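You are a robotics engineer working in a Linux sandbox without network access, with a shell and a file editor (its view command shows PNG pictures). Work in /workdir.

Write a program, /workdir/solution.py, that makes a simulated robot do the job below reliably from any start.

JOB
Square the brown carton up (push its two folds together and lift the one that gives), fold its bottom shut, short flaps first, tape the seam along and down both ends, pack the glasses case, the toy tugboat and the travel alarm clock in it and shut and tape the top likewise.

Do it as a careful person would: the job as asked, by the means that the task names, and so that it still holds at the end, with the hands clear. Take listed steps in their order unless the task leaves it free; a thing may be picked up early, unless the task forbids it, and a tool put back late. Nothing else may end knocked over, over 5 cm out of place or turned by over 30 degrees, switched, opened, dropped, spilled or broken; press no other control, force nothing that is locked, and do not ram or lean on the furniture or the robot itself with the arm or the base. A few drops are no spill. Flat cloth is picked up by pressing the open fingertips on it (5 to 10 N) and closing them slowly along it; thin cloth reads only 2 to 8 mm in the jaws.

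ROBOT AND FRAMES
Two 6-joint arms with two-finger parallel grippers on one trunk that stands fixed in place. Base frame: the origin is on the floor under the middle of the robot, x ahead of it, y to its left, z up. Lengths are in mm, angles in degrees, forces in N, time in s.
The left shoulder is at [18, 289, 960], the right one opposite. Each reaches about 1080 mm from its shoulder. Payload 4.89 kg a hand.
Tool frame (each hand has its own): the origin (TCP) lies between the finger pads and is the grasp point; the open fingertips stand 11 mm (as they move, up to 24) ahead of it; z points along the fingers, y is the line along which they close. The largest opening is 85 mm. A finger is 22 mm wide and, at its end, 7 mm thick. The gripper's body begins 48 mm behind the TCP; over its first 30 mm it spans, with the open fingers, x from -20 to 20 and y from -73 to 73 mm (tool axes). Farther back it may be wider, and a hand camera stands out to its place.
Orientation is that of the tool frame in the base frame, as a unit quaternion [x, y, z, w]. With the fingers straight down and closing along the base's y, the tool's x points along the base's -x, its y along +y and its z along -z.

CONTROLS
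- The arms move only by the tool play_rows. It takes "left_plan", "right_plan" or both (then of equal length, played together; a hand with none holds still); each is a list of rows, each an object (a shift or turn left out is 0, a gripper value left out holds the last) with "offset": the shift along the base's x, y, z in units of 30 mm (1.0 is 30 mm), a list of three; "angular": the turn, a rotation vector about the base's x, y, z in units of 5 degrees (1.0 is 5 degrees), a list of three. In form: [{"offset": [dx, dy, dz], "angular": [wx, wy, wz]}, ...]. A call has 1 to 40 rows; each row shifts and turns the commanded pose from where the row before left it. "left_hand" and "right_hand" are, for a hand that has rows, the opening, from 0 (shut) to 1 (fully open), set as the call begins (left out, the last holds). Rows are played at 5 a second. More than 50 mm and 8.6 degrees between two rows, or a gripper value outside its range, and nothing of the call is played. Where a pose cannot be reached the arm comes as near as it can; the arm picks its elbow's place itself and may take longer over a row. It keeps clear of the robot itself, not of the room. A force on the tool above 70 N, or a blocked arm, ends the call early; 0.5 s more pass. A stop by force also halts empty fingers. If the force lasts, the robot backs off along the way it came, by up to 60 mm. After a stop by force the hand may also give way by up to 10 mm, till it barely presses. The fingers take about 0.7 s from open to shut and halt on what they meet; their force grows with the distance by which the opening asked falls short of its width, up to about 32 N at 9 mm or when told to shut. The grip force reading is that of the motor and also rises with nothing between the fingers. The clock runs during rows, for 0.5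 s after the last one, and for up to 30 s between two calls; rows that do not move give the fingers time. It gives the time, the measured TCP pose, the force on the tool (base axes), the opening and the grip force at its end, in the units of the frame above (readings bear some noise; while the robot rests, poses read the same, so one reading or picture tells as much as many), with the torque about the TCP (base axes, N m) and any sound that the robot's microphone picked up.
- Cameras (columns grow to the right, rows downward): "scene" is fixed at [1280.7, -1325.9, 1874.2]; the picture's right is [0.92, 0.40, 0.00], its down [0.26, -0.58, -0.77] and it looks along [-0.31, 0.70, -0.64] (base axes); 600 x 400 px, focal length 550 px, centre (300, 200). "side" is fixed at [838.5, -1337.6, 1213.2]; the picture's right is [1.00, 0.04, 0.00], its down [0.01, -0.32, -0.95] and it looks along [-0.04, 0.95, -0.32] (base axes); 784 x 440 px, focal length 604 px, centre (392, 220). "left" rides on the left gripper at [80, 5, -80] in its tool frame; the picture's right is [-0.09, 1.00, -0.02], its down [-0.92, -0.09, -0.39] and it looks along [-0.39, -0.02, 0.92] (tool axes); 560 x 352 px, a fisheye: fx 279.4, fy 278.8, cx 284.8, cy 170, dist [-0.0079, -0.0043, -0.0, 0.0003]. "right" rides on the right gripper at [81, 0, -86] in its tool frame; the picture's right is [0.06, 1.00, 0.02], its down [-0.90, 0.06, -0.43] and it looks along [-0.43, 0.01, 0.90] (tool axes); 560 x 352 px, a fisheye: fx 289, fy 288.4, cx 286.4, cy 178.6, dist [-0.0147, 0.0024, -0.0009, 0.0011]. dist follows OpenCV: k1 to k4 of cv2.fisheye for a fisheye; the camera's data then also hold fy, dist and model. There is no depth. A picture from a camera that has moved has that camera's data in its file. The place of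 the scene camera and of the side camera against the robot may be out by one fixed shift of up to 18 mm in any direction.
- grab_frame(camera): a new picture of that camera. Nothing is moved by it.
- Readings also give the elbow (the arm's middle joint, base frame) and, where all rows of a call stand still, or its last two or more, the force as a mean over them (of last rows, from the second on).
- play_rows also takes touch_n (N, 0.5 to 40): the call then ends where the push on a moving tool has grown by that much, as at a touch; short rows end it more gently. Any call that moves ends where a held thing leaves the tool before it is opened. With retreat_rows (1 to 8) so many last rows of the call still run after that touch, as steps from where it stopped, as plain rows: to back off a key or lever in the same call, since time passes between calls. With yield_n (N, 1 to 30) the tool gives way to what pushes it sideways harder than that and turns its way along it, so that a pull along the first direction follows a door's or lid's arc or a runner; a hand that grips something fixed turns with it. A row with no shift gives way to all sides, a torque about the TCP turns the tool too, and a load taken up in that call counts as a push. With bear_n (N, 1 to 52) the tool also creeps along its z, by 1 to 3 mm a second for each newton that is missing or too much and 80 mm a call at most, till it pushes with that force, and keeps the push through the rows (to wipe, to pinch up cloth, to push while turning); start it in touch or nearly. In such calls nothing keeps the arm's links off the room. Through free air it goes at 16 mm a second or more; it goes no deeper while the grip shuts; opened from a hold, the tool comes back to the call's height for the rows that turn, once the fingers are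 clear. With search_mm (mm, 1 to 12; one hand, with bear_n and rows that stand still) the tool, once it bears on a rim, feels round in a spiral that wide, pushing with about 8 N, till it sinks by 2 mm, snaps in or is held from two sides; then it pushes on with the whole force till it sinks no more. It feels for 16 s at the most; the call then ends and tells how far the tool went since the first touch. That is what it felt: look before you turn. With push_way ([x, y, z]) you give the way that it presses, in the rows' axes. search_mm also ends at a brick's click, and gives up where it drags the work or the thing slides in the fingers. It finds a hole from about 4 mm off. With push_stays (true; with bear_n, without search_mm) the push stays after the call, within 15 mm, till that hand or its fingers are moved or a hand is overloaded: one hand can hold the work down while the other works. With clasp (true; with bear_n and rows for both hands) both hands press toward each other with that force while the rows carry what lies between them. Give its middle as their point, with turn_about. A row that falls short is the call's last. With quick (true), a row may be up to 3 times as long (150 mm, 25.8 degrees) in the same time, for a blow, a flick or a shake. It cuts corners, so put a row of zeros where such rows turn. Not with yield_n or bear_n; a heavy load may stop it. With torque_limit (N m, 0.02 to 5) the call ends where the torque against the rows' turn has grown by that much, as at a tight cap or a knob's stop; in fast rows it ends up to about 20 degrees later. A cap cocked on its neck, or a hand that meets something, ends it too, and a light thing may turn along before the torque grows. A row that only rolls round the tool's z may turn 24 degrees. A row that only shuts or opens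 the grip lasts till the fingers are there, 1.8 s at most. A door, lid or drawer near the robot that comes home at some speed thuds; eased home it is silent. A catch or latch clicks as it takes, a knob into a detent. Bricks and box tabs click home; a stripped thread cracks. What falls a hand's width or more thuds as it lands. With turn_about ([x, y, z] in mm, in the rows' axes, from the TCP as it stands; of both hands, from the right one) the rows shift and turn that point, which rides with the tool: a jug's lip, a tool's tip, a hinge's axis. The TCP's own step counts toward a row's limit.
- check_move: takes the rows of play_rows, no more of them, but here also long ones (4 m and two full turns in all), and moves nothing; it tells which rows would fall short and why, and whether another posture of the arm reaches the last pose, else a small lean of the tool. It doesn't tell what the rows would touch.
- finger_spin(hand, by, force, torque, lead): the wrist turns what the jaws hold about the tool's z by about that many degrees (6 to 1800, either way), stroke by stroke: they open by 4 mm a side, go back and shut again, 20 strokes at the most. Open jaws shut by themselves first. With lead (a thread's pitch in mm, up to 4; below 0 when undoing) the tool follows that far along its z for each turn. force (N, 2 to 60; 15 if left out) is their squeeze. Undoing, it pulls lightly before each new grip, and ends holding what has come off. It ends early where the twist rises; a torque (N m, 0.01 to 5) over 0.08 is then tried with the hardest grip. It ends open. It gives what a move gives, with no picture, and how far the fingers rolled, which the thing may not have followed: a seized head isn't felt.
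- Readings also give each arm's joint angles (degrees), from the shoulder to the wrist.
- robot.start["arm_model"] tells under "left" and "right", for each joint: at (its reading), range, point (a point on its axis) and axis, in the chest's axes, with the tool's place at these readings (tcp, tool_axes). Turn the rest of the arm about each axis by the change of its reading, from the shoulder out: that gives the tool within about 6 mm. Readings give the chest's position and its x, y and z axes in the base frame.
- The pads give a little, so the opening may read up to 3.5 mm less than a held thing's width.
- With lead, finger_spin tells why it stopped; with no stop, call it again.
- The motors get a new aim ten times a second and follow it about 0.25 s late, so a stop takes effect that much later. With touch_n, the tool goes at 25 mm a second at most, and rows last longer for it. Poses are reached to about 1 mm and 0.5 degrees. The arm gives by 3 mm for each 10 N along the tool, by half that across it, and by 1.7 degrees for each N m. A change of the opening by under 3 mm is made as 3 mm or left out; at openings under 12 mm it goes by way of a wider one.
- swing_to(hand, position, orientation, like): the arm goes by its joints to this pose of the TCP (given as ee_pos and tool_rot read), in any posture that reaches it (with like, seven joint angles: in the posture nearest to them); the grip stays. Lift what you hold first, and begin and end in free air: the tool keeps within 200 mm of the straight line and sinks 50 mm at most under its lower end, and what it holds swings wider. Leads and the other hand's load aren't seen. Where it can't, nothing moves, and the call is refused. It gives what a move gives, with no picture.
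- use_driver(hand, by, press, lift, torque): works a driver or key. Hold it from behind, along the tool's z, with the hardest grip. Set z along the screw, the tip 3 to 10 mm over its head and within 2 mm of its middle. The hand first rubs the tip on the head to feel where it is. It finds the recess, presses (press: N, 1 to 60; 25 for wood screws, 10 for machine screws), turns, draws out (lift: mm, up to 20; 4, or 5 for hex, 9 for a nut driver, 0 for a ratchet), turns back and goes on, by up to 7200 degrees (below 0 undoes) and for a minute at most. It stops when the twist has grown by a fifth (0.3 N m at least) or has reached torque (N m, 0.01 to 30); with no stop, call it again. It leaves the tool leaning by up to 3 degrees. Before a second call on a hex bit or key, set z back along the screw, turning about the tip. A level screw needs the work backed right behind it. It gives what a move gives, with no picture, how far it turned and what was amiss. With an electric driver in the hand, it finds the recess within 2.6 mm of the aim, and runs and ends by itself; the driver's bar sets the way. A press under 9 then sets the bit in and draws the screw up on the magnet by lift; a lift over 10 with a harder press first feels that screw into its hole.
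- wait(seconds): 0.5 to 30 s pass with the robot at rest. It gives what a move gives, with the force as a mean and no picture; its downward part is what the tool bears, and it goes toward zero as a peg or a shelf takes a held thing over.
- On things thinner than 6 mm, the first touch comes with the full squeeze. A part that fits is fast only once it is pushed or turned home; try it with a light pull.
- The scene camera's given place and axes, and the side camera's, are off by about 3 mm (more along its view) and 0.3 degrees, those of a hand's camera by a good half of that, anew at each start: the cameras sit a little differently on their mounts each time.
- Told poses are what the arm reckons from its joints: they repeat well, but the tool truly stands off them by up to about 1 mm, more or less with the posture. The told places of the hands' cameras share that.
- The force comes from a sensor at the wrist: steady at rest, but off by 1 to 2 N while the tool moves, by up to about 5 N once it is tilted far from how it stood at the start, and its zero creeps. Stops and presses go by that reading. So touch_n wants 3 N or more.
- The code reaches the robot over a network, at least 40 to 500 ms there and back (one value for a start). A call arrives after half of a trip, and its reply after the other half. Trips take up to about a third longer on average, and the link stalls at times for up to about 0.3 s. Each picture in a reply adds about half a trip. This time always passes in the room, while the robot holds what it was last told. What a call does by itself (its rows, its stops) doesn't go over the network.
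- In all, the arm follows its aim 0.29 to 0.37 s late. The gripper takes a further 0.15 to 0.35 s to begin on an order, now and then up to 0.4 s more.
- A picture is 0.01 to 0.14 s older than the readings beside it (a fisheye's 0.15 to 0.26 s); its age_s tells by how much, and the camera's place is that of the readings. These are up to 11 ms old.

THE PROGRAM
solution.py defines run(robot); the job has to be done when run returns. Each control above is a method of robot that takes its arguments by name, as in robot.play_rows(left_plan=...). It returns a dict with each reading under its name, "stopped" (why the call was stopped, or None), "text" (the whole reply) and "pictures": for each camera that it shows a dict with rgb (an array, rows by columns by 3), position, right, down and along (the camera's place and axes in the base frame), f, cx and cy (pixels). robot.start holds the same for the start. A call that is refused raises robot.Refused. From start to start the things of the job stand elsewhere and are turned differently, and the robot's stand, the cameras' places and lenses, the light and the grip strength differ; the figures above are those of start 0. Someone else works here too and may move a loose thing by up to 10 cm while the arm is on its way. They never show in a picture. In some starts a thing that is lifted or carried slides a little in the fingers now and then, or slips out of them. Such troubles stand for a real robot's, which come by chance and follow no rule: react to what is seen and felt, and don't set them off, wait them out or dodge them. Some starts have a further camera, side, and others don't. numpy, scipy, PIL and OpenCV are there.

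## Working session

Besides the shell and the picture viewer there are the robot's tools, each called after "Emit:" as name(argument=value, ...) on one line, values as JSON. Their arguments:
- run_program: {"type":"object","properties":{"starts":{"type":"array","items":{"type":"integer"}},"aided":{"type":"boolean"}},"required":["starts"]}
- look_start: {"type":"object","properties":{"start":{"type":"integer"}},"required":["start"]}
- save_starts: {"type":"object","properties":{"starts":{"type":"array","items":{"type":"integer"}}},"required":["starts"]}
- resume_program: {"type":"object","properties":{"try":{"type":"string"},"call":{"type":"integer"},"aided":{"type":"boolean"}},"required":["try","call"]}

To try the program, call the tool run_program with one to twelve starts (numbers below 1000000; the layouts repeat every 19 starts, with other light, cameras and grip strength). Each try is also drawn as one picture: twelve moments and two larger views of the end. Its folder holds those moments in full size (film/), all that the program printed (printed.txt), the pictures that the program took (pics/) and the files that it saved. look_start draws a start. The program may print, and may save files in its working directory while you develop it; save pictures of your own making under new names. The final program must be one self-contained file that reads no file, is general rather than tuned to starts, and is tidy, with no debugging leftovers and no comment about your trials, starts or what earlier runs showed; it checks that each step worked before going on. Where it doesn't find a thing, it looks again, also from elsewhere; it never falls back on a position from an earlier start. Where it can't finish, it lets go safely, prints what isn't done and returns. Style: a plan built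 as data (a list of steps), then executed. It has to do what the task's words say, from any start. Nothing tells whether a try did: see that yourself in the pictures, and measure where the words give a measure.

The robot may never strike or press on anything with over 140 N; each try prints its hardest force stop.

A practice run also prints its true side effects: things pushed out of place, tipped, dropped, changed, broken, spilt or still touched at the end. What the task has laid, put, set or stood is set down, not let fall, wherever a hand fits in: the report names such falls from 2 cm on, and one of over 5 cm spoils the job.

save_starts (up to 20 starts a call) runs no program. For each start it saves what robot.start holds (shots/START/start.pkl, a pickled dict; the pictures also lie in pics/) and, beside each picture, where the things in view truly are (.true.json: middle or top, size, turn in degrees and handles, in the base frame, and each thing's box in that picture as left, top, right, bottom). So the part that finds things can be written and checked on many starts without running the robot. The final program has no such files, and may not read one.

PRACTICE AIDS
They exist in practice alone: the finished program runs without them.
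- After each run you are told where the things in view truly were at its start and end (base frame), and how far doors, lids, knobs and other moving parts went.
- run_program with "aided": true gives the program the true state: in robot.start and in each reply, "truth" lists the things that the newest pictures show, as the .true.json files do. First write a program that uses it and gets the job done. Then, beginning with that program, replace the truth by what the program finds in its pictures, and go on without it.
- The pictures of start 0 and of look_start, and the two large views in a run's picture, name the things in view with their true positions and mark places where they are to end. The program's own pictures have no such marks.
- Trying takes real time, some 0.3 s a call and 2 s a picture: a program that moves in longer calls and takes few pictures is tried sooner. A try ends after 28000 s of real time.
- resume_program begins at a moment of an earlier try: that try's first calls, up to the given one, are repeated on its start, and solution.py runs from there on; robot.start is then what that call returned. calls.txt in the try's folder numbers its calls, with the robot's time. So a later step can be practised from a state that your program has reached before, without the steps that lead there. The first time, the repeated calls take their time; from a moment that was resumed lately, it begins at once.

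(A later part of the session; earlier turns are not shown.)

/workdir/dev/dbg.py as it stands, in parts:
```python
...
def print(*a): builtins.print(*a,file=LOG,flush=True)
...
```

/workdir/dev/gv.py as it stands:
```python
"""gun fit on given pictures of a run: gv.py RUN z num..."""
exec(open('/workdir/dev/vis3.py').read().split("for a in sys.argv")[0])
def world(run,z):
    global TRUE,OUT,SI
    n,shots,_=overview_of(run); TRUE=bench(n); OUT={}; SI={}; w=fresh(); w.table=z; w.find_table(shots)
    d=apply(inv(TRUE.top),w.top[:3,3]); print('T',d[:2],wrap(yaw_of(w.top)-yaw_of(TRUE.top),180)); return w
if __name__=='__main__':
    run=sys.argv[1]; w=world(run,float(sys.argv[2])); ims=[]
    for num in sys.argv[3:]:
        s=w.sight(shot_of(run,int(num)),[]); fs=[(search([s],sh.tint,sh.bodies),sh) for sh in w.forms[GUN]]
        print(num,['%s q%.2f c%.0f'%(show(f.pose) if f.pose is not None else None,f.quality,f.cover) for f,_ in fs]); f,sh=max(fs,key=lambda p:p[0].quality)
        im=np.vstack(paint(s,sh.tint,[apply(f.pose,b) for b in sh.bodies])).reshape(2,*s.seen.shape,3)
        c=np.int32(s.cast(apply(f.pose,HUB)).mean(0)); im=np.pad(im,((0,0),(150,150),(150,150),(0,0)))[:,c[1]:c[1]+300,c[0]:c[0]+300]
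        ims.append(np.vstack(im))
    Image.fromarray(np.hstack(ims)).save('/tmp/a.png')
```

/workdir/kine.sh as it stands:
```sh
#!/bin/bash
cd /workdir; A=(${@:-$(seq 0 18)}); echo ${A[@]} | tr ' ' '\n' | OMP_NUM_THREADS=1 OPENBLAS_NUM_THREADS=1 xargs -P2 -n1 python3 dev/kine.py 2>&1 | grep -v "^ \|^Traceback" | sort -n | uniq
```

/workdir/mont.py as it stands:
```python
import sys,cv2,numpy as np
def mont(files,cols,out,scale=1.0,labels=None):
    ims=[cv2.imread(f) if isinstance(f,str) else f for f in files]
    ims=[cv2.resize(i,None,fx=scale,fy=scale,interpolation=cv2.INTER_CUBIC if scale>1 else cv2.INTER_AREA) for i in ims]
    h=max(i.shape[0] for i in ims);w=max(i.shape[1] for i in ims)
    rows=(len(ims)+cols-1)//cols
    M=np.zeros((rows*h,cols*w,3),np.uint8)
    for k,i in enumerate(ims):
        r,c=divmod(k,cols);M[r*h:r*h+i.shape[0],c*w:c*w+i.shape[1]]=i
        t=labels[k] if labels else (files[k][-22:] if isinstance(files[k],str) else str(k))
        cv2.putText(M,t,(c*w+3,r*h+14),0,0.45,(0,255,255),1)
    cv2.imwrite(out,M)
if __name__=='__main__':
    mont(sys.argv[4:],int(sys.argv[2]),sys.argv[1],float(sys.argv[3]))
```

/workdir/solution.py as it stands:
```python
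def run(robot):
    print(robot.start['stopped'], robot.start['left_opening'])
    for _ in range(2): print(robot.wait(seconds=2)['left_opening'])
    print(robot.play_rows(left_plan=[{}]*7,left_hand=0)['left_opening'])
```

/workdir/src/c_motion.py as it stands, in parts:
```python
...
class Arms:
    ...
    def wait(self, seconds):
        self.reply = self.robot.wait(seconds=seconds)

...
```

```bash
cd /workdir && for s in 236 237 243; do echo == $s; cat runs/064_start$s/printed.txt | cut -c1-200 | tail -25; done; cat fin.sh mk.sh res.py dev/r.py
```

```text
== 236
Could not tape the bottom: stopped in row 8 (right hand): the held thing left the tool.
Could not tape the bottom: the tape gun is not to be seen as it should be.
Could not tape the bottom: the tape gun is not to be seen as it should be.
Could not tape the bottom: the tape gun is not to be seen as it should be.
Could not tape the bottom: the tape gun is not to be seen as it should be.
Could not tape the bottom: the tape gun is not to be seen as it should be.
Could not tape the bottom: the tape gun is not to be seen as it should be.
Could not tape the bottom: the tape gun is not to be seen as it should be.
Not done: tape the bottom; lay the carton on its side; stand it on its bottom; pack the glasses case; pack the toy tugboat; pack the alarm clock; fold the short top flaps; fold the first long top flap
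== 237
Could not tape the bottom: stopped in row 4 (left hand): the held thing left the tool.
Could not pack the toy tugboat: stopped in row 5 (left hand): the held thing left the tool.
Traceback (most recent call last):
  File "solution.py", line 1810, in run
    if not packer.attempt(*step):
           ~~~~~~~~~~~~~~^^^^^^^
  File "solution.py", line 1775, in attempt
    step(self, *arguments)
    ~~~~^^^^^^^^^^^^^^^^^^
  File "solution.py", line 1739, in pack
    holds, shape = self.fetch(name), self.shapes[name]
                   ~~~~~~~~~~^^^^^^
  File "solution.py", line 1623, in fetch
    place, shape = self.locate(name), self.shapes[name]
                   ~~~~~~~~~~~^^^^^^
  File "solution.py", line 1122, in locate
    before = self.things[name]
             ~~~~~~~~~~~^^^^^^
KeyError: 'toy tugboat'
== 243
Could not put aside what is in the way: stopped in row 6 (left hand): the held thing left the tool.
Could not square the carton up: stopped in row 16 (left hand): the force on the tool passed its limit at 70 N (the readings are from after the stop).
Could not turn its bottom up: the arms have no room for this.
Could not turn its bottom up: the arms have no room for this.
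Could not turn its bottom up: the arms have no room for this.
Could not turn its bottom up: the arms have no room for this.
Could not turn its bottom up: the arms have no room for this.
Could not turn its bottom up: the arms have no room for this.
Could not turn its bottom up: the arms have no room for this.
Could not turn its bottom up: the arms have no room for this.
Not done: turn its bottom up; fold the short bottom flaps; fold the first long bottom flap; fold the second long bottom flap; tape the bottom; lay the carton on its side; stand it on its bottom; pack 
#!/bin/bash
# final build -> solution.py, with a check for unknown and unused names
cd /workdir; cat src/[a-z]_*.py | grep -v '# DEBUG$' | python3 -c "
import sys,re; sys.stdout.write(re.sub(r'\n{4,}','\n\n\n',sys.stdin.read()))" > solution.py
python3 - <<'PY'
import ast,builtins,re,collections
s=open('/workdir/solution.py').read(); t=ast.parse(s); g={}; exec(compile(s,'s','exec'),g)
bound={n.id for n in ast.walk(t) if isinstance(n,ast.Name) and isinstance(n.ctx,ast.Store)}|{n.arg for n in ast.walk(t) if isinstance(n,ast.arg)}|{n.name for n in ast.walk(t) if isinstance(n,ast.FunctionDef)}
print('unknown:',{n.id for n in ast.walk(t) if isinstance(n,ast.Name)}-bound-set(g)-set(dir(builtins)))
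words=collections.Counter(re.findall(r'\w+',s))
names=[n.name for n in ast.walk(t) if isinstance(n,(ast.FunctionDef,ast.ClassDef))]+[k for k in g if k[0]!='_']+[n.attr for n in ast.walk(t) if isinstance(n,ast.Attribute) and isinstance(n.ctx,ast.Store)]
print('used once:',sorted({n for n in names if words[n]<2})); print(len(s.splitlines()),'lines; longest',max(map(len,s.splitlines())))
PY
#!/bin/bash
# mk.sh dev/x.py ... : core + given files -> solution.py
cd /workdir; cat src/[a-z]_*.py dev/dbg.py "$@" > solution.py
"""res.py RUN STEP [LAST]: builds solution.py that resumes RUN at plan step STEP; prints the call to resume from"""
import sys,glob,re,base64,os
run=sorted(glob.glob('/workdir/runs/%s*'%sys.argv[1]))[0]; i=int(sys.argv[2]); last=int((sys.argv[3:] or [99])[0])
t=float(re.findall(r'^%d .* t([\d.]+)$'%i,open(run+('/log.txt' if os.path.exists(run+'/log.txt') else '/printed.txt')).read(),re.M)[0])
call=max(int(l.split()[0]) for l in open(run+'/calls.txt') if float(l.split()[1])<=t+0.06)
open('/workdir/dev/r2.py','w').write("def run(robot): dev_run(robot,%d,%d,%r)\n"%(i,last,base64.b64encode(open(run+'/state%02d.pkl'%i,'rb').read())))
os.system('/workdir/mk.sh %s dev/r2.py'%os.environ.get('X','')); print(os.path.basename(run),call)
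def run(robot): dev_run(robot)
```

```bash
cd /workdir && ls runs/064_start243 && grep -n "70 N\|passed" runs/064_start243/calls.txt | cut -c1-300; head -c 600 runs/064_start243/calls.txt; echo; wc -l runs/064_start243/calls.txt; ls runs/064_start243/pics | tail -40 | tr '\n' ' '; cat pm.sh
```

```text
calls.txt
film
film.png
pics
printed.txt
solution.py
1 1.1 s wait
2 2.7 s play_rows
3 5.9 s play_rows
4 6.1 s grab_frame
5 6.4 s grab_frame
6 8.7 s play_rows
7 8.9 s grab_frame
8 9.2 s grab_frame
9 22.1 s play_rows
10 25.9 s play_rows
11 27.6 s play_rows
12 29.2 s play_rows
13 30.8 s play_rows
14 32.4 s play_rows
15 34.0 s play_rows
16 35.6 s play_rows
17 40.6 s play_rows
18 54.8 s play_rows
19 55.0 s grab_frame
20 58.6 s play_rows
21 64.2 s play_rows
22 65.4 s wait
23 65.6 s grab_frame
24 70.2 s play_rows
25 70.4 s grab_frame
26 73.4 s play_rows
27 75.6 s play_rows
28 79.0 s play_rows
29 80.2 s wait
30 83.8 s play_rows
31 87.7 s play_rows
32 90
176 runs/064_start243/calls.txt
117_left.json 117_left.png 122_left.json 122_left.png 131_left.json 131_left.png 135_left.json 135_left.png 142_left.json 142_left.png 144_left.json 144_left.png 149_left.json 149_left.png 150_right.json 150_right.png 164_left.json 164_left.png 166_left.json 166_left.png 171_left.json 171_left.png 172_right.json 172_right.png 189_left.json 189_left.png 192_left.json 192_left.png 196_left.json 196_left.png 199_left.json 199_left.png 202_left.json 202_left.png 205_left.json 205_left.png 209_left.json 209_left.png 212_left.json 212_left.png #!/bin/bash
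# pm.sh RUN cols scale num... -> /tmp/a.png
cd /workdir; R=$1; C=$2; S=$3; shift 3; python3 mont.py /tmp/a.png $C $S $(for n in "$@"; do ls runs/$R/pics/$(printf %03d $n)_*.png; done)
```

```bash
cd /workdir && sed -n 415,450p runs/064_start237/calls.txt | cut -c1-220; cat dev/dbg.py | cut -c1-220
```

```text
415 1213.0 s play_rows
416 1214.2 s wait
417 1214.3 s grab_frame
418 1218.8 s play_rows
419 1218.9 s grab_frame
420 1222.0 s play_rows
421 1224.2 s play_rows
422 1228.3 s play_rows
423 1230.0 s play_rows
424 1234.0 s play_rows
425 1238.3 s play_rows
426 1238.4 s grab_frame


import pickle, base64, builtins
LOG=open('log.txt','w')
def print(*a): builtins.print(*a,file=LOG,flush=True)
def truth(a,cam='scene'):
    t=a.robot.grab_frame(camera=cam).get('truth')
    if isinstance(t,dict): t=t.get('things',t)
    return {x['name']:x for x in t or []}
def ang(a,keys='',cam='scene'):
    T=truth(a,cam); d={''.join(w[0] for w in n.split()[2:]):t['now'] for n,t in T.items() if 'now' in t}
    s=' '.join('%s=%s'%kv for kv in d.items())
    t=T.get('brown carton inside')
    return s+(' box %s %s'%(t['top'],t['yaw']) if t else '')
def where(a):
    T=truth(a); return '; '.join('%s %s %s'%(n.split()[-1],t.get('middle',t.get('centre')),t.get('yaw')) for n,t in T.items() if 'carton' not in n)
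VERBOSE=[False]
def trace(a,place,kind,ways):
    if VERBOSE[0] and kind in('roll','glide','feel','land','dwell','take'):
        print('   ',kind,' | '.join('%s F%s off%s o%.0f'%(h[0],(place[:3,:3].T@(a.force(h)-a.zero[h])).round(1).tolist(),(place[:3,:3].T@a.offset[h]).round(1).tolist() if kind in('feel','roll') else '',a.opening(h))+(' g
KEEP='aim load table things top half places shapes forms mounts work_spot flat_spot reserved lane quarter side'.split()
KNOWN=[s for s in SHAPES if s is not OVERTURNED_GUN]+[a for p in PLAN for a in p if isinstance(a,Shape)]+[OVERTURNED_GUN]
def enc(s): return next((i for i,k in enumerate(KNOWN) if k is s),tuple(s))
def dec(s): return KNOWN[s] if isinstance(s,int) else Shape(*s)
def dump(w,i):
    d={k:getattr(w,k) for k in KEEP if hasattr(w,k)}; d['shapes']={k:enc(v) for k,v in w.shapes.items()}; d['forms']={k:[enc(s) for s in v] for k,v in w.forms.items()}
    pickle.dump(d,open('state%02d.pkl'%i,'wb'))
def restore(w,text):
    d=pickle.loads(base64.b64decode(text)); d['shapes']={k:dec(v) for k,v in d['shapes'].items()}; d['forms']={k:[dec(s) for s in v] for k,v in d['forms'].items()}; w.__dict__.update(d)
TN={LEAFLET:'leaflet',GUN:'red tape gun',CASE:'glasses case',BOAT:'toy tugboat',CLOCK:'travel alarm clock'}
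TRUTH={}
class Spy:
    def __init__(s,r): s.r=r
    def __getattr__(s,k): return getattr(s.r,k)
    def grab_frame(s,camera):
        g=s.r.grab_frame(camera=camera); t=g.get('truth')
        if isinstance(t,dict): t=t.get('things',t)
        TRUTH.clear(); TRUTH.update({x['name']:x for x in t or []}); return g
def seen(w,name,fits,sights):
    f,shape=max(fits,key=lambda p:p[0].quality-.25*(p[1] is OVERTURNED_GUN) if name==GUN else (p[0].quality>0.55,p[0].cover)); e=''
    if f.pose is not None:
        t=TRUTH.get(TN.get(name,'brown carton inside'))
        if t and shape is not FLAT:
            d=apply(inv(f.pose),t.get('centre',t.get('top'))); e='err %.0f %.0f %.0f'%(d[0],d[1],wrap(t['yaw']-yaw_of(f.pose),90))+(' tilt %d'%t['tilt'] if t.get('tilt') else '')
        e='(%.0f,%.0f) %.0f '%(*f.pose[:2,3],yaw_of(f.pose))+e
    print('  locate' if len(sights)==1 else '  find',name.split()[-1],e,' '.join('%.2f/%.0f'%(p[0].quality,p[0].cover) for p in fits))
def troubled(w,e):
    print('TROUBLE',e,'t%.0f'%w.reply['time']); builtins.print('T',STEP[0],e[:110]); print('  TRUTH',ang(w),where(w))
STEP=[0]
def dev_run(robot,first=0,last=99,state=None,verbose=True):
    VERBOSE[0]=verbose; w=Packer(Spy(robot))
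    if state: restore(w,state)
    for i,(text,step,*a) in enumerate(PLAN):
        if first<=i<=last:
            dump(w,i); print(i,text,'t%.1f'%w.reply['time']); STEP[0]=i
            if not w.attempt(text,step,*a): builtins.print('GAVE UP'); return
            if verbose and i>4: print('  TRUTH',ang(w))
    dump(w,last+1); print(last+1,'end','t%.1f'%w.reply['time'])
```

View /workdir/runs/064_start243/film.png

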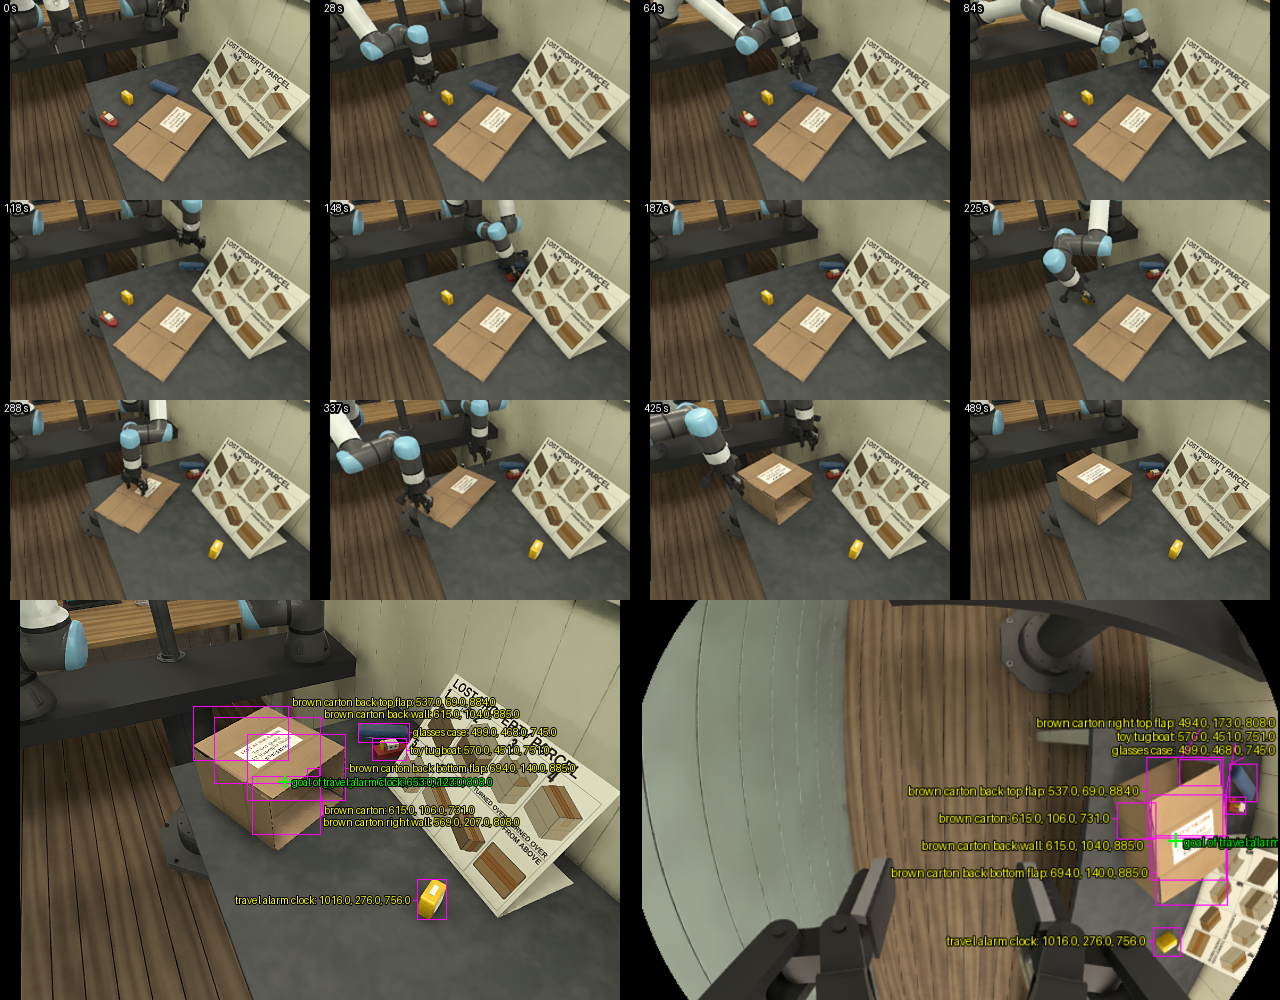

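```bash
cd /workdir && ./pm.sh 064_start243 3 0.8 164 166 171 172 189 192; sed -n 135,160p runs/064_start243/calls.txt | tr '\n' ';'
```

```text
135 379.3 s play_rows;136 386.3 s play_rows;137 387.5 s wait;138 387.7 s grab_frame;139 388.1 s grab_frame;140 390.9 s play_rows;141 392.7 s play_rows;142 394.5 s play_rows;143 396.1 s play_rows;144 397.7 s play_rows;145 399.3 s play_rows;146 400.9 s play_rows;147 407.6 s play_rows;148 411.4 s play_rows;149 415.6 s play_rows;150 420.3 s wait;151 425.1 s play_rows;152 430.7 s play_rows;153 434.7 s play_rows;154 434.9 s grab_frame;155 442.7 s play_rows;156 445.8 s play_rows;157 446.0 s grab_frame;158 449.5 s play_rows;159 452.5 s play_rows;160 452.7 s grab_frame;
```

View /tmp/a.png

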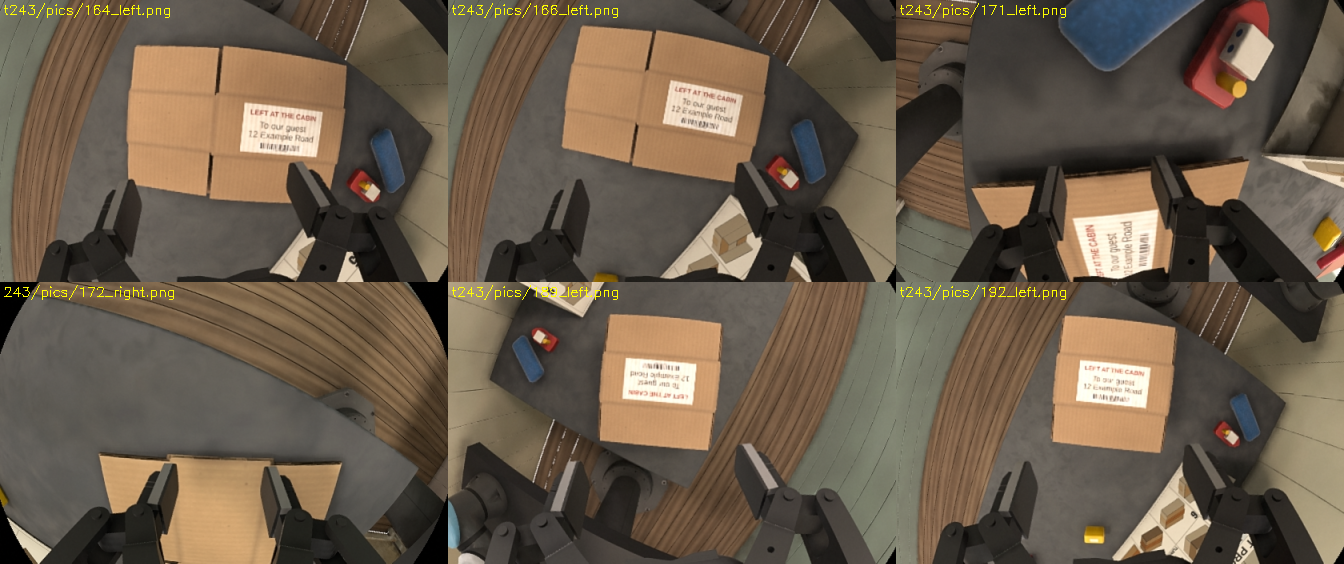

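```bash
cd /workdir; cat kv.sh; wc dev/*.py | sort -n | tail -50 | awk '{printf "%s(%s) ",$4,$1}'
```

```text
#!/bin/bash
V=1 /workdir/kine.sh "$@" | sed 's/; x[0-9]*//g; s/glasses //g; s/alarm //g; s/toy //g; s/ 7[0-9][0-9]\.\]/]/g; s/work .*flat[^;]*//; s/park //g; s/\[[-0-9 ]*\] -*[0-9]* //g'
dev/r2.py(1) dev/e6.py(7) dev/ends.py(7) dev/ed.py(9) dev/data.py(9) dev/e15.py(10) dev/x.py(11) dev/g2.py(13) dev/x217.py(13) dev/e7.py(14) dev/e14.py(14) dev/topv.py(14) dev/e17.py(15) dev/gv.py(15) dev/e11.py(16) dev/e9.py(16) dev/pk.py(16) dev/vis2.py(16) dev/gun.py(17) dev/fl.py(17) dev/e1.py(18) dev/turn.py(20) dev/e2.py(20) dev/x1.py(20) dev/e13.py(21) dev/lv.py(22) dev/e3.py(25) dev/flap.py(25) dev/e4.py(25) dev/e12.py(26) dev/mc.py(26) dev/top.py(26) dev/cvis.py(30) dev/vis3.py(31) dev/e10.py(32) dev/mg.py(32) dev/col_stats.py(33) dev/e8.py(34) dev/fake.py(34) dev/sq.py(35) dev/vis_test.py(37) dev/e5.py(40) dev/e16.py(43) dev/kin.py(49) dev/col.py(50) dev/dbg.py(58) dev/kine.py(59) dev/off.py(60) dev/lib0.py(94) total(1277) 
```

```bash
cd /workdir && cat kine.sh dev/kine.py dev/fake.py dev/mg.py | cut -c1-260
```

```text
#!/bin/bash
cd /workdir; A=(${@:-$(seq 0 18)}); echo ${A[@]} | tr ' ' '\n' | OMP_NUM_THREADS=1 OPENBLAS_NUM_THREADS=1 xargs -P2 -n1 python3 dev/kine.py 2>&1 | grep -v "^ \|^Traceback" | sort -n | uniq
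"""Kinematic run of the whole plan on a true layout (no pictures, no forces)."""
exec(open('/workdir/dev/off.py').read())
sys.path.insert(0,'/workdir/dev'); from fake import Fake
def trace(*a): pass
class K(Packer):
    def survey(s):
        bench(s.n,s)
        for h in HANDS:
            p=s.robot.start['pictures'][h]; s.mounts[h]=inv(s.pose(h))@frame(p['position'],Rotation.from_matrix(np.column_stack([p[a] for a in('right','down','along')])).as_matrix())
        s.play({h:lookout(h) for h in HANDS})
    def shot(s,h): s.eye=(s.pose(h)@s.mounts[h])[:3,3]
    def sight(s,*a): return None
    def recognise(s,name,sights,least):
        if name==CARTON:
            s.note(name,s.places[name],s.forms[name][0]); F=s.forms[name]
            if len(F)>1 and F[0] is not F[1]:
                v=Sight.__new__(Sight); v.plane,v.half,v.cell=s.top,HALF_TABLE,1.5; v.eye=apply(inv(s.top),s.eye); v.seen=np.zeros((int(s.half[1]/.75),int(s.half[0]/.75)))
                a,b=(v.covered([apply(s.places[name],x) for x in f.bodies]) for f in F); print('x%d'%((a^b).sum()/100))
        return True
    def feel(s,ways,force,stiffness,step=10): s.glide(ways)
    def land(s,ways): s.glide(ways)
    def roll(s,ways,**k): s.glide(ways)
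    def is_taped(s,top):
        for end in (s.places[CARTON],s.places[CARTON]@turn(Z,180)): s.look(box_around(end, ((40, HALF_LENGTH), (-60, 60), (top - 70, top))), 25,dict.fromkeys(HANDS,end[:3,0]),(45,55))
        return True
    def is_packed(s,name):
        place=s.locate(CARTON); s.look(s.things[CARTON], 50, {hand: MIRROR[hand] * place[:3, 0] for hand in HANDS}, (0, 15)); return True
    def dwell(s,*a,**k): pass
    def gauge(s,*a,**k): pass
    def hear(s,*a,**k): pass
    def verify(s,*a,**k): pass
    def take(s,_,hand,width,load): s.grip(hand,width); s.load[hand]=load
def px(p): return np.int32(np.stack([(750-p[...,1])*0.22,(1500-p[...,0])*0.22],-1))
def draw(w,first):
    im=np.full((300,390,3),255,'u1'); h=w.half
    def hull(pts): return cv2.convexHull(px(pts))
    cv2.fillConvexPoly(im,hull(apply(w.top,block((-h[0],h[0]),(-h[1],h[1]),[0]))),(215,215,215))
    for b in w.allres: cv2.fillConvexPoly(im,hull(corners(b)),(170,230,170))
    C={LEAFLET:(100,100,100),CARTON:(60,120,180),CASE:(200,60,0),BOAT:(0,0,200),CLOCK:(0,190,190),GUN:(0,100,255)}
    for n,c in C.items():
        for B in FIRST[n].bodies:
            cv2.polylines(im,[hull(apply(first[n],B))],True,c)
            cv2.fillConvexPoly(im,hull(apply(w.mid[n],B)),c)
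    if w.work_spot is not None: cv2.polylines(im,[hull(apply(w.work_spot,standing(50,0).bodies[0]))],True,(0,0,0))
    cv2.putText(im,str(w.n),(3,16),0,0.6,(0,0,0),2); cv2.imwrite('/tmp/k%02d.png'%w.n,im)
import io,contextlib,os
for n in map(int,sys.argv[1:]):
    f=Fake(globals(),pickle.load(open('/workdir/shots/%d/start.pkl'%n,'rb'))); w=K(f); w.n=n; t=time.time(); out=io.StringIO(); res='ok'; w.allres=[]
    with contextlib.redirect_stdout(out):
        for i,(text,step,*a) in enumerate(PLAN):
            try: step=getattr(K,step.__name__); step(w,*a)
            except Trouble as e: res='FAIL %s: %s'%(text,e); break
            finally:
                if i==0: first=dict(w.places)
                if i==1: w.allres=sum(w.reserved.values(),[])
                if i<=4: w.mid=dict(w.places)
    draw(w,first)
    L=[l.strip() for l in out.getvalue().split('\n') if l and 'locate' not in l and 'arms gap' not in l]
    print(n,res,'sim %.0f cpu %.0f'%(f.t,time.time()-t),'; '.join(L).replace('.  ',' ').replace('. ',' ') if os.environ.get('V') else '',flush=True)
"""Kinematics-only stand-in for the robot, for dry runs."""
import numpy as np
from scipy.spatial.transform import Rotation
class Fake:
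    class Refused(Exception): pass
    def __init__(s,G,state):
        s.G=G; s.start=state; s.t=0; s.n=0
        s.P={h:G['frame'](state[h+'_ee_pos'],Rotation.from_quat(state[h+'_tool_rot']).as_matrix()) for h in('left','right')}
        s.o={h:state[h+'_opening'] for h in s.P}
    def reply(s,text='',stopped=None):
        r={'time':s.t,'text':text,'stopped':stopped,'pictures':{},'truth':[]}
        for h,P in s.P.items():
            r.update({h+'_ee_pos':list(P[:3,3].round(1)),h+'_tool_rot':list(Rotation.from_matrix(P[:3,:3]).as_quat()),h+'_contact_force':[0,0,0],h+'_moment':[0,0,0],h+'_opening':s.o[h],h+'_gripper_force':0,h+'_joint angles':list(np.insert(s.G['joints_for'](h,P
        return r
    def wait(s,seconds): s.t+=seconds; return s.reply()
    def grab_frame(s,camera): return {'pictures':{},'truth':[]}
    def play_rows(s,**k):
        G=s.G; H=[h for h in s.P if h+'_plan' in k]; s.n+=1
        for h in H:
            if h+'_hand' in k: s.o[h]=85*k[h+'_hand']
        for i in range(len(k[H[0]+'_plan'])):
            q0={h:G['joints_for'](h,s.P[h]) for h in s.P}
            for h in H:
                r=k[h+'_plan'][i]; assert np.linalg.norm(r['offset'])*30<=50 and np.linalg.norm(r['angular'])*5<=8.6
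                s.P[h]=G['frame'](s.P[h][:3,3]+30*np.array(r['offset']),Rotation.from_rotvec(5*np.array(r['angular']),degrees=True).as_matrix()@s.P[h][:3,:3])
            q={h:G['joints_for'](h,s.P[h]) for h in s.P}; B={h:G['arm_balls'](h,q[h],G['hand_balls'](s.o[h])) for h in s.P}
            for h in H:
                if G['joint_room'](q[h])<-3 or np.abs(q[h]-q0[h]).max()>45: return s.reply('%s hand out of reach: joints %s -> %s'%(h,q0[h].round(),q[h].round()))
                if G['own_gap'](B[h])<0: return s.reply('%s hand out of reach: body %s'%(h,q[h].round()))
            g=G['ball_gap'](B['left'],B['right'])
            if g<10: print('   [fake] arms gap %.0f'%g)
            s.t+=0.2
        s.t+=0.7
        return s.reply()
"""Monte Carlo for the gun: mg.py layout MODE count. MODE d: noisy draws in step 4; o: gun dropped overturned; u: dropped upright"""
import sys,copy
N,MODE,CNT=int(sys.argv[1]),sys.argv[2],int(sys.argv[3]); del sys.argv[1:]; exec(open('/workdir/dev/kine.py').read())
f=Fake(globals(),pickle.load(open('/workdir/shots/%d/start.pkl'%N,'rb'))); w=K(f); w.n=N; res=[]
def clone(w):
    f=w.robot; w.robot=None; memo={id(s):s for s in KNOWN}; v=copy.deepcopy(w,memo); w.robot=f; v.robot=copy.copy(f); v.robot.P=dict(f.P); v.robot.o=dict(f.o); return v
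D=K.draw
def noisy(s,name):
    a=s.places[name]; D(s,name); b=s.places[name]
    s.note(name,moved(a,(b-a)[:3,3]*rng.uniform(0.5,1)+(*rng.normal(0,5,2),0))@turn_about(np.array([38,10,0]),Z,rng.normal(0,9)))
K.draw=noisy
H=K.turn_gun_over
def over(s):
    r=H(s); print('OVER'*r); return r
K.turn_gun_over=over
for i,(text,step,*a) in enumerate(PLAN):
    step=getattr(K,step.__name__); rng=np.random.default_rng(0)
    if i in ((4,) if MODE=='d' else (10,19)):
        for k in range(CNT):
            v=clone(w); rng=np.random.default_rng(100*i+k); out=io.StringIO()
            while 1:
                P=moved(w.places[GUN],apply(turn(Z,rng.uniform(0,360)),rng.uniform(0,10 if MODE=='d' else 200)*X))@turn(Z,rng.normal(0,1 if MODE=='d' else 50))
                if v.clearance(GUN,P[None],v.boxes([GUN]))[0]>0 and v.on_table(P[:3,3])>40: break
            v.note(GUN,P,OVERTURNED_GUN if MODE=='o' else TAPE_GUN); t=time.time()
            with contextlib.redirect_stdout(out):
                try: v.fetch(GUN); e=''
                except Trouble as x: Q=v.places[GUN]; e='[%s %s r%.0f]'%(str(x).replace('the ','').replace('tape gun','')[:38],show(Q),min(np.linalg.norm((Q[:3,3]-shoulder(h))[:2]) for h in HANDS)); pickle.dump({k:getattr(v,k) for k in 'table things top places
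            c=''.join('O' if 'OVER' in l else 'r' if 'raking' in l else 'd' if 'draw' in l else 'P' if 'park tape' in l else 'p' if 'park' in l else '' for l in out.getvalue().split('\n'))
            res.append((c or '.')+e)
        if MODE=='d' or i==19: break
    with contextlib.redirect_stdout(io.StringIO()): step(w,*a)
print(N,MODE,' '.join(res),flush=True)
```

```bash
cd /workdir && cat tmp/gv2.py | cut -c1-260; ls runs/064_start236/pics/*.png | tail -70 | head -30 | xargs -n1 basename | tr '\n' ' '; cat > solution.py <<'EOF'
def run(robot):
    s = robot.start
    print(s['stopped'], s['left_opening'], s['left_gripper_force'])
    print(robot.wait(seconds=1)['left_opening'])
EOF
```

```text
import sys; A=sys.argv[1:]; __name__='x'
exec(open('/workdir/dev/gv.py').read())
w=world(A[0],float(A[1])); run=A[2]; ims=[]
for num in A[3:]:
    s=w.sight(shot_of(run,int(num)),[]); fs=[(search([s],sh.tint,sh.bodies),sh) for sh in w.forms[GUN]]
    print(num,['%s q%.2f c%.0f'%(show(f.pose) if f.pose is not None else None,f.quality,f.cover) for f,_ in fs]); f,sh=max(fs,key=lambda p:p[0].quality)
    im=np.vstack(paint(s,sh.tint,[apply(f.pose,b) for b in sh.bodies])).reshape(2,*s.seen.shape,3)
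    c=np.int32(s.cast(apply(f.pose,HUB)).mean(0)); im=np.pad(im,((0,0),(150,150),(150,150),(0,0)))[:,c[1]:c[1]+300,c[0]:c[0]+300]
    ims.append(np.vstack(im))
Image.fromarray(np.hstack(ims)).save('/tmp/b.png')
423_right.png 426_right.png 428_right.png 431_left.png 432_right.png 434_left.png 435_right.png 437_left.png 439_right.png 441_left.png 443_right.png 446_right.png 451_left.png 452_right.png 454_left.png 455_right.png 457_right.png 459_right.png 462_left.png 463_right.png 465_left.png 466_right.png 468_right.png 470_right.png 474_left.png 475_right.png 477_left.png 478_right.png 480_left.png 482_right.png 
```

Emit:
resume_program(try="064_start237", call=422)

```text
start 237: the program ran to its end; ended at 1230 s after 1 calls; force stops 0; side effects: lp boat is still touched; picture: runs/066_start237/film.png
truly, at the start (base frame, mm): brown carton middle [725.0, -188.0, 713.0], turned -17.0 degrees; glasses case middle [758.0, 84.0, 727.0], turned -45.0 degrees; brown carton inside top [712.0, -228.0, 790.0], turned -17.0 degrees; toy tugboat middle [643.0, 39.0, 733.0], turned 132.0 degrees; travel alarm clock middle [588.0, -27.0, 738.0], turned 1.0 degrees; brown carton left bottom flap middle [667.0, -256.0, 720.0], turned to 0.0 degrees (shut 90.0, open 0.0); brown carton front bottom flap middle [699.0, -270.0, 713.0], turned to 0.0 degrees (shut 90.0, open 0.0); brown carton left wall middle [692.0, -177.0, 720.0], turned to 2.0 degrees (shut 90.0, open 0.0); brown carton left top flap middle [716.0, -99.0, 720.0], turned to 0.0 degrees (shut 90.0, open 0.0); brown carton back bottom flap middle [842.0, -315.0, 722.0], turned to 0.0 degrees (shut 90.0, open 0.0); brown carton front top flap middle [751.0, -105.0, 713.0], turned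 to 0.0 degrees (shut 90.0, open 0.0)
truly, at the end (base frame, mm): brown carton middle [633.0, 24.0, 761.0], turned -44.0 degrees; glasses case middle [536.0, -33.0, 735.0], turned 135.0 degrees; brown carton inside top [580.0, -31.0, 719.0], turned -44.0 degrees; toy tugboat middle [721.0, 359.0, 809.0], turned 135.0 degrees; travel alarm clock middle [601.0, 267.0, 738.0], turned 0.0 degrees; brown carton front top flap middle [633.0, 24.0, 848.0], turned to 0.4 degrees (shut 90.0, open 0.0); brown carton left top flap middle [499.0, 47.0, 844.0], turned to -0.1 degrees (shut 90.0, open 0.0); brown carton left wall middle [499.0, 47.0, 761.0], turned to 89.8 degrees (shut 90.0, open 0.0); brown carton front bottom flap middle [607.0, -3.0, 713.0], turned to 90.0 degrees (shut 90.0, open 0.0); brown carton left bottom flap middle [527.0, 20.0, 717.0], turned to 89.9 degrees (shut 90.0, open 0.0)
truly, parts that move: brown carton left bottom flap turns from 90 (shut) to 0 (open) degrees: 0 at the start, 0 to 89.9 on the way, 89.9 at the end; brown carton front bottom flap turns from 90 (shut) to 0 (open) degrees: 0 at the start, 0 to 90 on the way, 90 at the end; brown carton left wall turns from 90 (shut) to 0 (open) degrees: 2 at the start, 2 to 89.8 on the way, 89.8 at the end; brown carton left top flap turns from 90 (shut) to 0 (open) degrees: 0 at the start, -0.1 to 0 on the way, -0.1 at the end; brown carton back bottom flap turns from 90 (shut) to 0 (open) degrees: 0 at the start, 0 to 90.2 on the way, 90.2 at the end; brown carton front top flap turns from 90 (shut) to 0 (open) degrees: 0 at the start, 0 to 0.4 on the way, 0.4 at the end; brown carton back top flap turns from 90 (shut) to 0 (open) degrees: 1.3 at the start, 1.3 to 1.3 on the way, 1.3 at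 the end; brown carton right top flap turns from 90 (shut) to 0 (open) degrees: -0 at the start, -0 to -0 on the way, -0 at the end
None 42.0 38.2
42.0
```

Emit:
resume_program(try="064_start237", call=423)

```text
start 237: the program ran to its end; ended at 1235 s after 1 calls; force stops 0; side effects: lp boat is still touched; picture: runs/067_start237/film.png
truly, at the start (base frame, mm): brown carton middle [725.0, -188.0, 713.0], turned -17.0 degrees; glasses case middle [758.0, 84.0, 727.0], turned -45.0 degrees; brown carton inside top [712.0, -228.0, 790.0], turned -17.0 degrees; toy tugboat middle [643.0, 39.0, 733.0], turned 132.0 degrees; travel alarm clock middle [588.0, -27.0, 738.0], turned 1.0 degrees; brown carton left bottom flap middle [667.0, -256.0, 720.0], turned to 0.0 degrees (shut 90.0, open 0.0); brown carton front bottom flap middle [699.0, -270.0, 713.0], turned to 0.0 degrees (shut 90.0, open 0.0); brown carton left wall middle [692.0, -177.0, 720.0], turned to 2.0 degrees (shut 90.0, open 0.0); brown carton left top flap middle [716.0, -99.0, 720.0], turned to 0.0 degrees (shut 90.0, open 0.0); brown carton back bottom flap middle [842.0, -315.0, 722.0], turned to 0.0 degrees (shut 90.0, open 0.0); brown carton front top flap middle [751.0, -105.0, 713.0], turned to 0.0 degrees (shut 90.0, open 0.0)
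truly, at the end (base frame, mm): brown carton middle [633.0, 24.0, 761.0], turned -44.0 degrees; glasses case middle [536.0, -33.0, 735.0], turned 135.0 degrees; brown carton inside top [580.0, -31.0, 719.0], turned -44.0 degrees; toy tugboat middle [588.0, 1.0, 952.0], turned 136.0 degrees; travel alarm clock middle [601.0, 267.0, 738.0], turned 0.0 degrees; brown carton front top flap middle [633.0, 24.0, 848.0], turned to 0.4 degrees (shut 90.0, open 0.0); brown carton left top flap middle [499.0, 47.0, 844.0], turned to -0.1 degrees (shut 90.0, open 0.0); brown carton back top flap middle [527.0, -86.0, 848.0], turned to 1.3 degrees (shut 90.0, open 0.0); brown carton right top flap middle [660.0, -109.0, 844.0], turned to -0.0 degrees (shut 90.0, open 0.0); brown carton left wall middle [499.0, 47.0, 761.0], turned to 89.8 degrees (shut 90.0, open 0.0); brown carton back wall middle [527.0, -86.0, 761.0], turned to 90.2 degrees (shut 90.0, open 0.0); brown carton right wall middle [660.0, -109.0, 761.0], turned to 89.8 degrees (shut 90.0, open 0.0); brown carton front bottom flap middle [607.0, -3.0, 713.0], turned to 90.0 degrees (shut 90.0, open 0.0); brown carton left bottom flap middle [527.0, 20.0, 717.0], turned to 89.9 degrees (shut 90.0, open 0.0); brown carton right bottom flap middle [633.0, -82.0, 717.0], turned to 89.9 degrees (shut 90.0, open 0.0)
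truly, parts that move: brown carton left bottom flap turns from 90 (shut) to 0 (open) degrees: 0 at the start, 0 to 89.9 on the way, 89.9 at the end; brown carton front bottom flap turns from 90 (shut) to 0 (open) degrees: 0 at the start, 0 to 90 on the way, 90 at the end; brown carton left wall turns from 90 (shut) to 0 (open) degrees: 2 at the start, 2 to 89.8 on the way, 89.8 at the end; brown carton left top flap turns from 90 (shut) to 0 (open) degrees: 0 at the start, -0.1 to 0 on the way, -0.1 at the end; brown carton back bottom flap turns from 90 (shut) to 0 (open) degrees: 0 at the start, 0 to 90.2 on the way, 90.2 at the end; brown carton front top flap turns from 90 (shut) to 0 (open) degrees: 0 at the start, 0 to 0.4 on the way, 0.4 at the end; brown carton back top flap turns from 90 (shut) to 0 (open) degrees: 1.3 at the start, 1.3 to 1.3 on the way, 1.3 at the end; brown carton right top flap turns from 90 (shut) to 0 (open) degrees: -0 at the start, -0 to -0 on the way, -0 at the end
None 42.0 38.2
42.0
```

```bash
cd /workdir && ls runs/064_start236/pics/*.png | xargs -n1 basename | awk -F_ '$1>=250 && $1<330' | tr '\n' ' '; grep -n "" runs/064_start236/calls.txt | sed -n 1,3p; cat dev/gv.py | cut -c1-250
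```

```text
263_left.png 265_right.png 268_left.png 270_right.png 273_right.png 277_left.png 278_right.png 280_left.png 281_right.png 284_right.png 286_right.png 289_left.png 290_right.png 292_left.png 293_right.png 296_right.png 298_right.png 301_left.png 302_right.png 304_left.png 305_right.png 307_left.png 309_right.png 312_left.png 314_right.png 317_right.png 321_left.png 322_right.png 324_left.png 325_right.png 328_right.png 1:1 1.1 s wait
2:2 2.7 s play_rows
3:3 5.6 s play_rows
"""gun fit on given pictures of a run: gv.py RUN z num..."""
exec(open('/workdir/dev/vis3.py').read().split("for a in sys.argv")[0])
def world(run,z):
    global TRUE,OUT,SI
    n,shots,_=overview_of(run); TRUE=bench(n); OUT={}; SI={}; w=fresh(); w.table=z; w.find_table(shots)
    d=apply(inv(TRUE.top),w.top[:3,3]); print('T',d[:2],wrap(yaw_of(w.top)-yaw_of(TRUE.top),180)); return w
if __name__=='__main__':
    run=sys.argv[1]; w=world(run,float(sys.argv[2])); ims=[]
    for num in sys.argv[3:]:
        s=w.sight(shot_of(run,int(num)),[]); fs=[(search([s],sh.tint,sh.bodies),sh) for sh in w.forms[GUN]]
        print(num,['%s q%.2f c%.0f'%(show(f.pose) if f.pose is not None else None,f.quality,f.cover) for f,_ in fs]); f,sh=max(fs,key=lambda p:p[0].quality)
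        im=np.vstack(paint(s,sh.tint,[apply(f.pose,b) for b in sh.bodies])).reshape(2,*s.seen.shape,3)
        c=np.int32(s.cast(apply(f.pose,HUB)).mean(0)); im=np.pad(im,((0,0),(150,150),(150,150),(0,0)))[:,c[1]:c[1]+300,c[0]:c[0]+300]
        ims.append(np.vstack(im))
    Image.fromarray(np.hstack(ims)).save('/tmp/a.png')
```

```bash
cd /workdir && ./pm.sh 064_start236 2 1.1 270 273 284 286; cat dev/vis3.py | cut -c1-240
```

```text
"""survey test on all overview sets: level, outline, things. args: data numbers or run names; I=1 draws"""
exec(open('/workdir/dev/off.py').read())
import os
def seen(w,name,fits,sights):
    f,shape=fits[0] if name==GUN else max(fits,key=lambda p:(p[0].quality>0.35,p[0].cover)); T=TRUE.places[name]; k=[p[1] is shape for p in fits].index(True); SI[name]=sights
    e=(999,0) if f.pose is None else (np.linalg.norm((f.pose-T)[:2,3]),wrap(yaw_of(f.pose)-yaw_of(T),180))
    OUT[name]='%s%s %.2f %.0f/%.0f'%(name.split()[-1][:4],'*'*k,f.quality,*e) if f.quality<0.62 or e[0]>10 or abs(e[1])>8 else '.'
    if name==GUN: OUT['g']='G%.2f/%.2f'%tuple(p[0].quality for p in fits)
def overview_of(a):
    if a.isdigit():
        D=pickle.load(open('/workdir/data/%s.pkl'%a,'rb')); n=int(a)%19; shots=[]
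        for tag,cam,p,t,aim,op in D:
            if tag in('down','ahead') and cam in HANDS:
                B=[arm_balls(d[1],joints_for(d[1],d[4]),hand_balls(85)) for d in D if d[0]==tag and d[1] in HANDS]; shots.append((tag,(p,tuple(map(np.concatenate,zip(*B))))))
        z=[x for d in D for x in (d[3].get('things',d[3]) if isinstance(d[3],dict) else d[3]) if x['name']=='glasses case'][0]['centre'][2]-16
        return n,[s for t,s in sorted(shots,key=lambda s:s[0])],z
    n=int(a.split('start')[1])%19; files=[p for p in sorted(glob.glob('/workdir/runs/%s/pics/*t.png'%a)) if '000_' not in p][:4]; shots=[]
    for k,p in enumerate(files):
        B=[arm_balls(h,joints_for(h,lookout(h,*[(150,15),(0,-10)][k//2])),hand_balls(85)) for h in HANDS]; shots.append((pic(p),tuple(map(np.concatenate,zip(*B)))))
    try: z=pickle.load(open('/workdir/runs/%s/state01.pkl'%a,'rb'))['table']
    except Exception: z=718
    return n,shots,z
for a in sys.argv[1:]:
    n,shots,z=overview_of(a); TRUE=bench(n); lv=table_level(shots); line='%s dz%+.0f'%(a,lv-z)
    for level in ([lv] if os.environ.get('L') else [z]):
        w=fresh(); w.table=level; OUT={}; SI={}; w.find_table(shots)
        d=apply(inv(TRUE.top),w.top[:3,3]); line+=' | T %.0f,%.0f %.0f '%(d[0],d[1],wrap(yaw_of(w.top)-yaw_of(TRUE.top),180))+' '.join(OUT.values())
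    print(line,flush=True)
    if os.environ.get('I'):
        name={'l':LEAFLET,'c':CARTON}[os.environ['I']]; sh=w.shapes[name]
        im=np.hstack([np.vstack(paint(s,sh.tint,[apply(w.places[name],b) for b in sh.bodies] if name in w.places else [])) for s in SI[name]]); Image.fromarray(cv2.resize(im,None,fx=.42,fy=.42,interpolation=cv2.INTER_AREA)).save('/tmp/a.png
```

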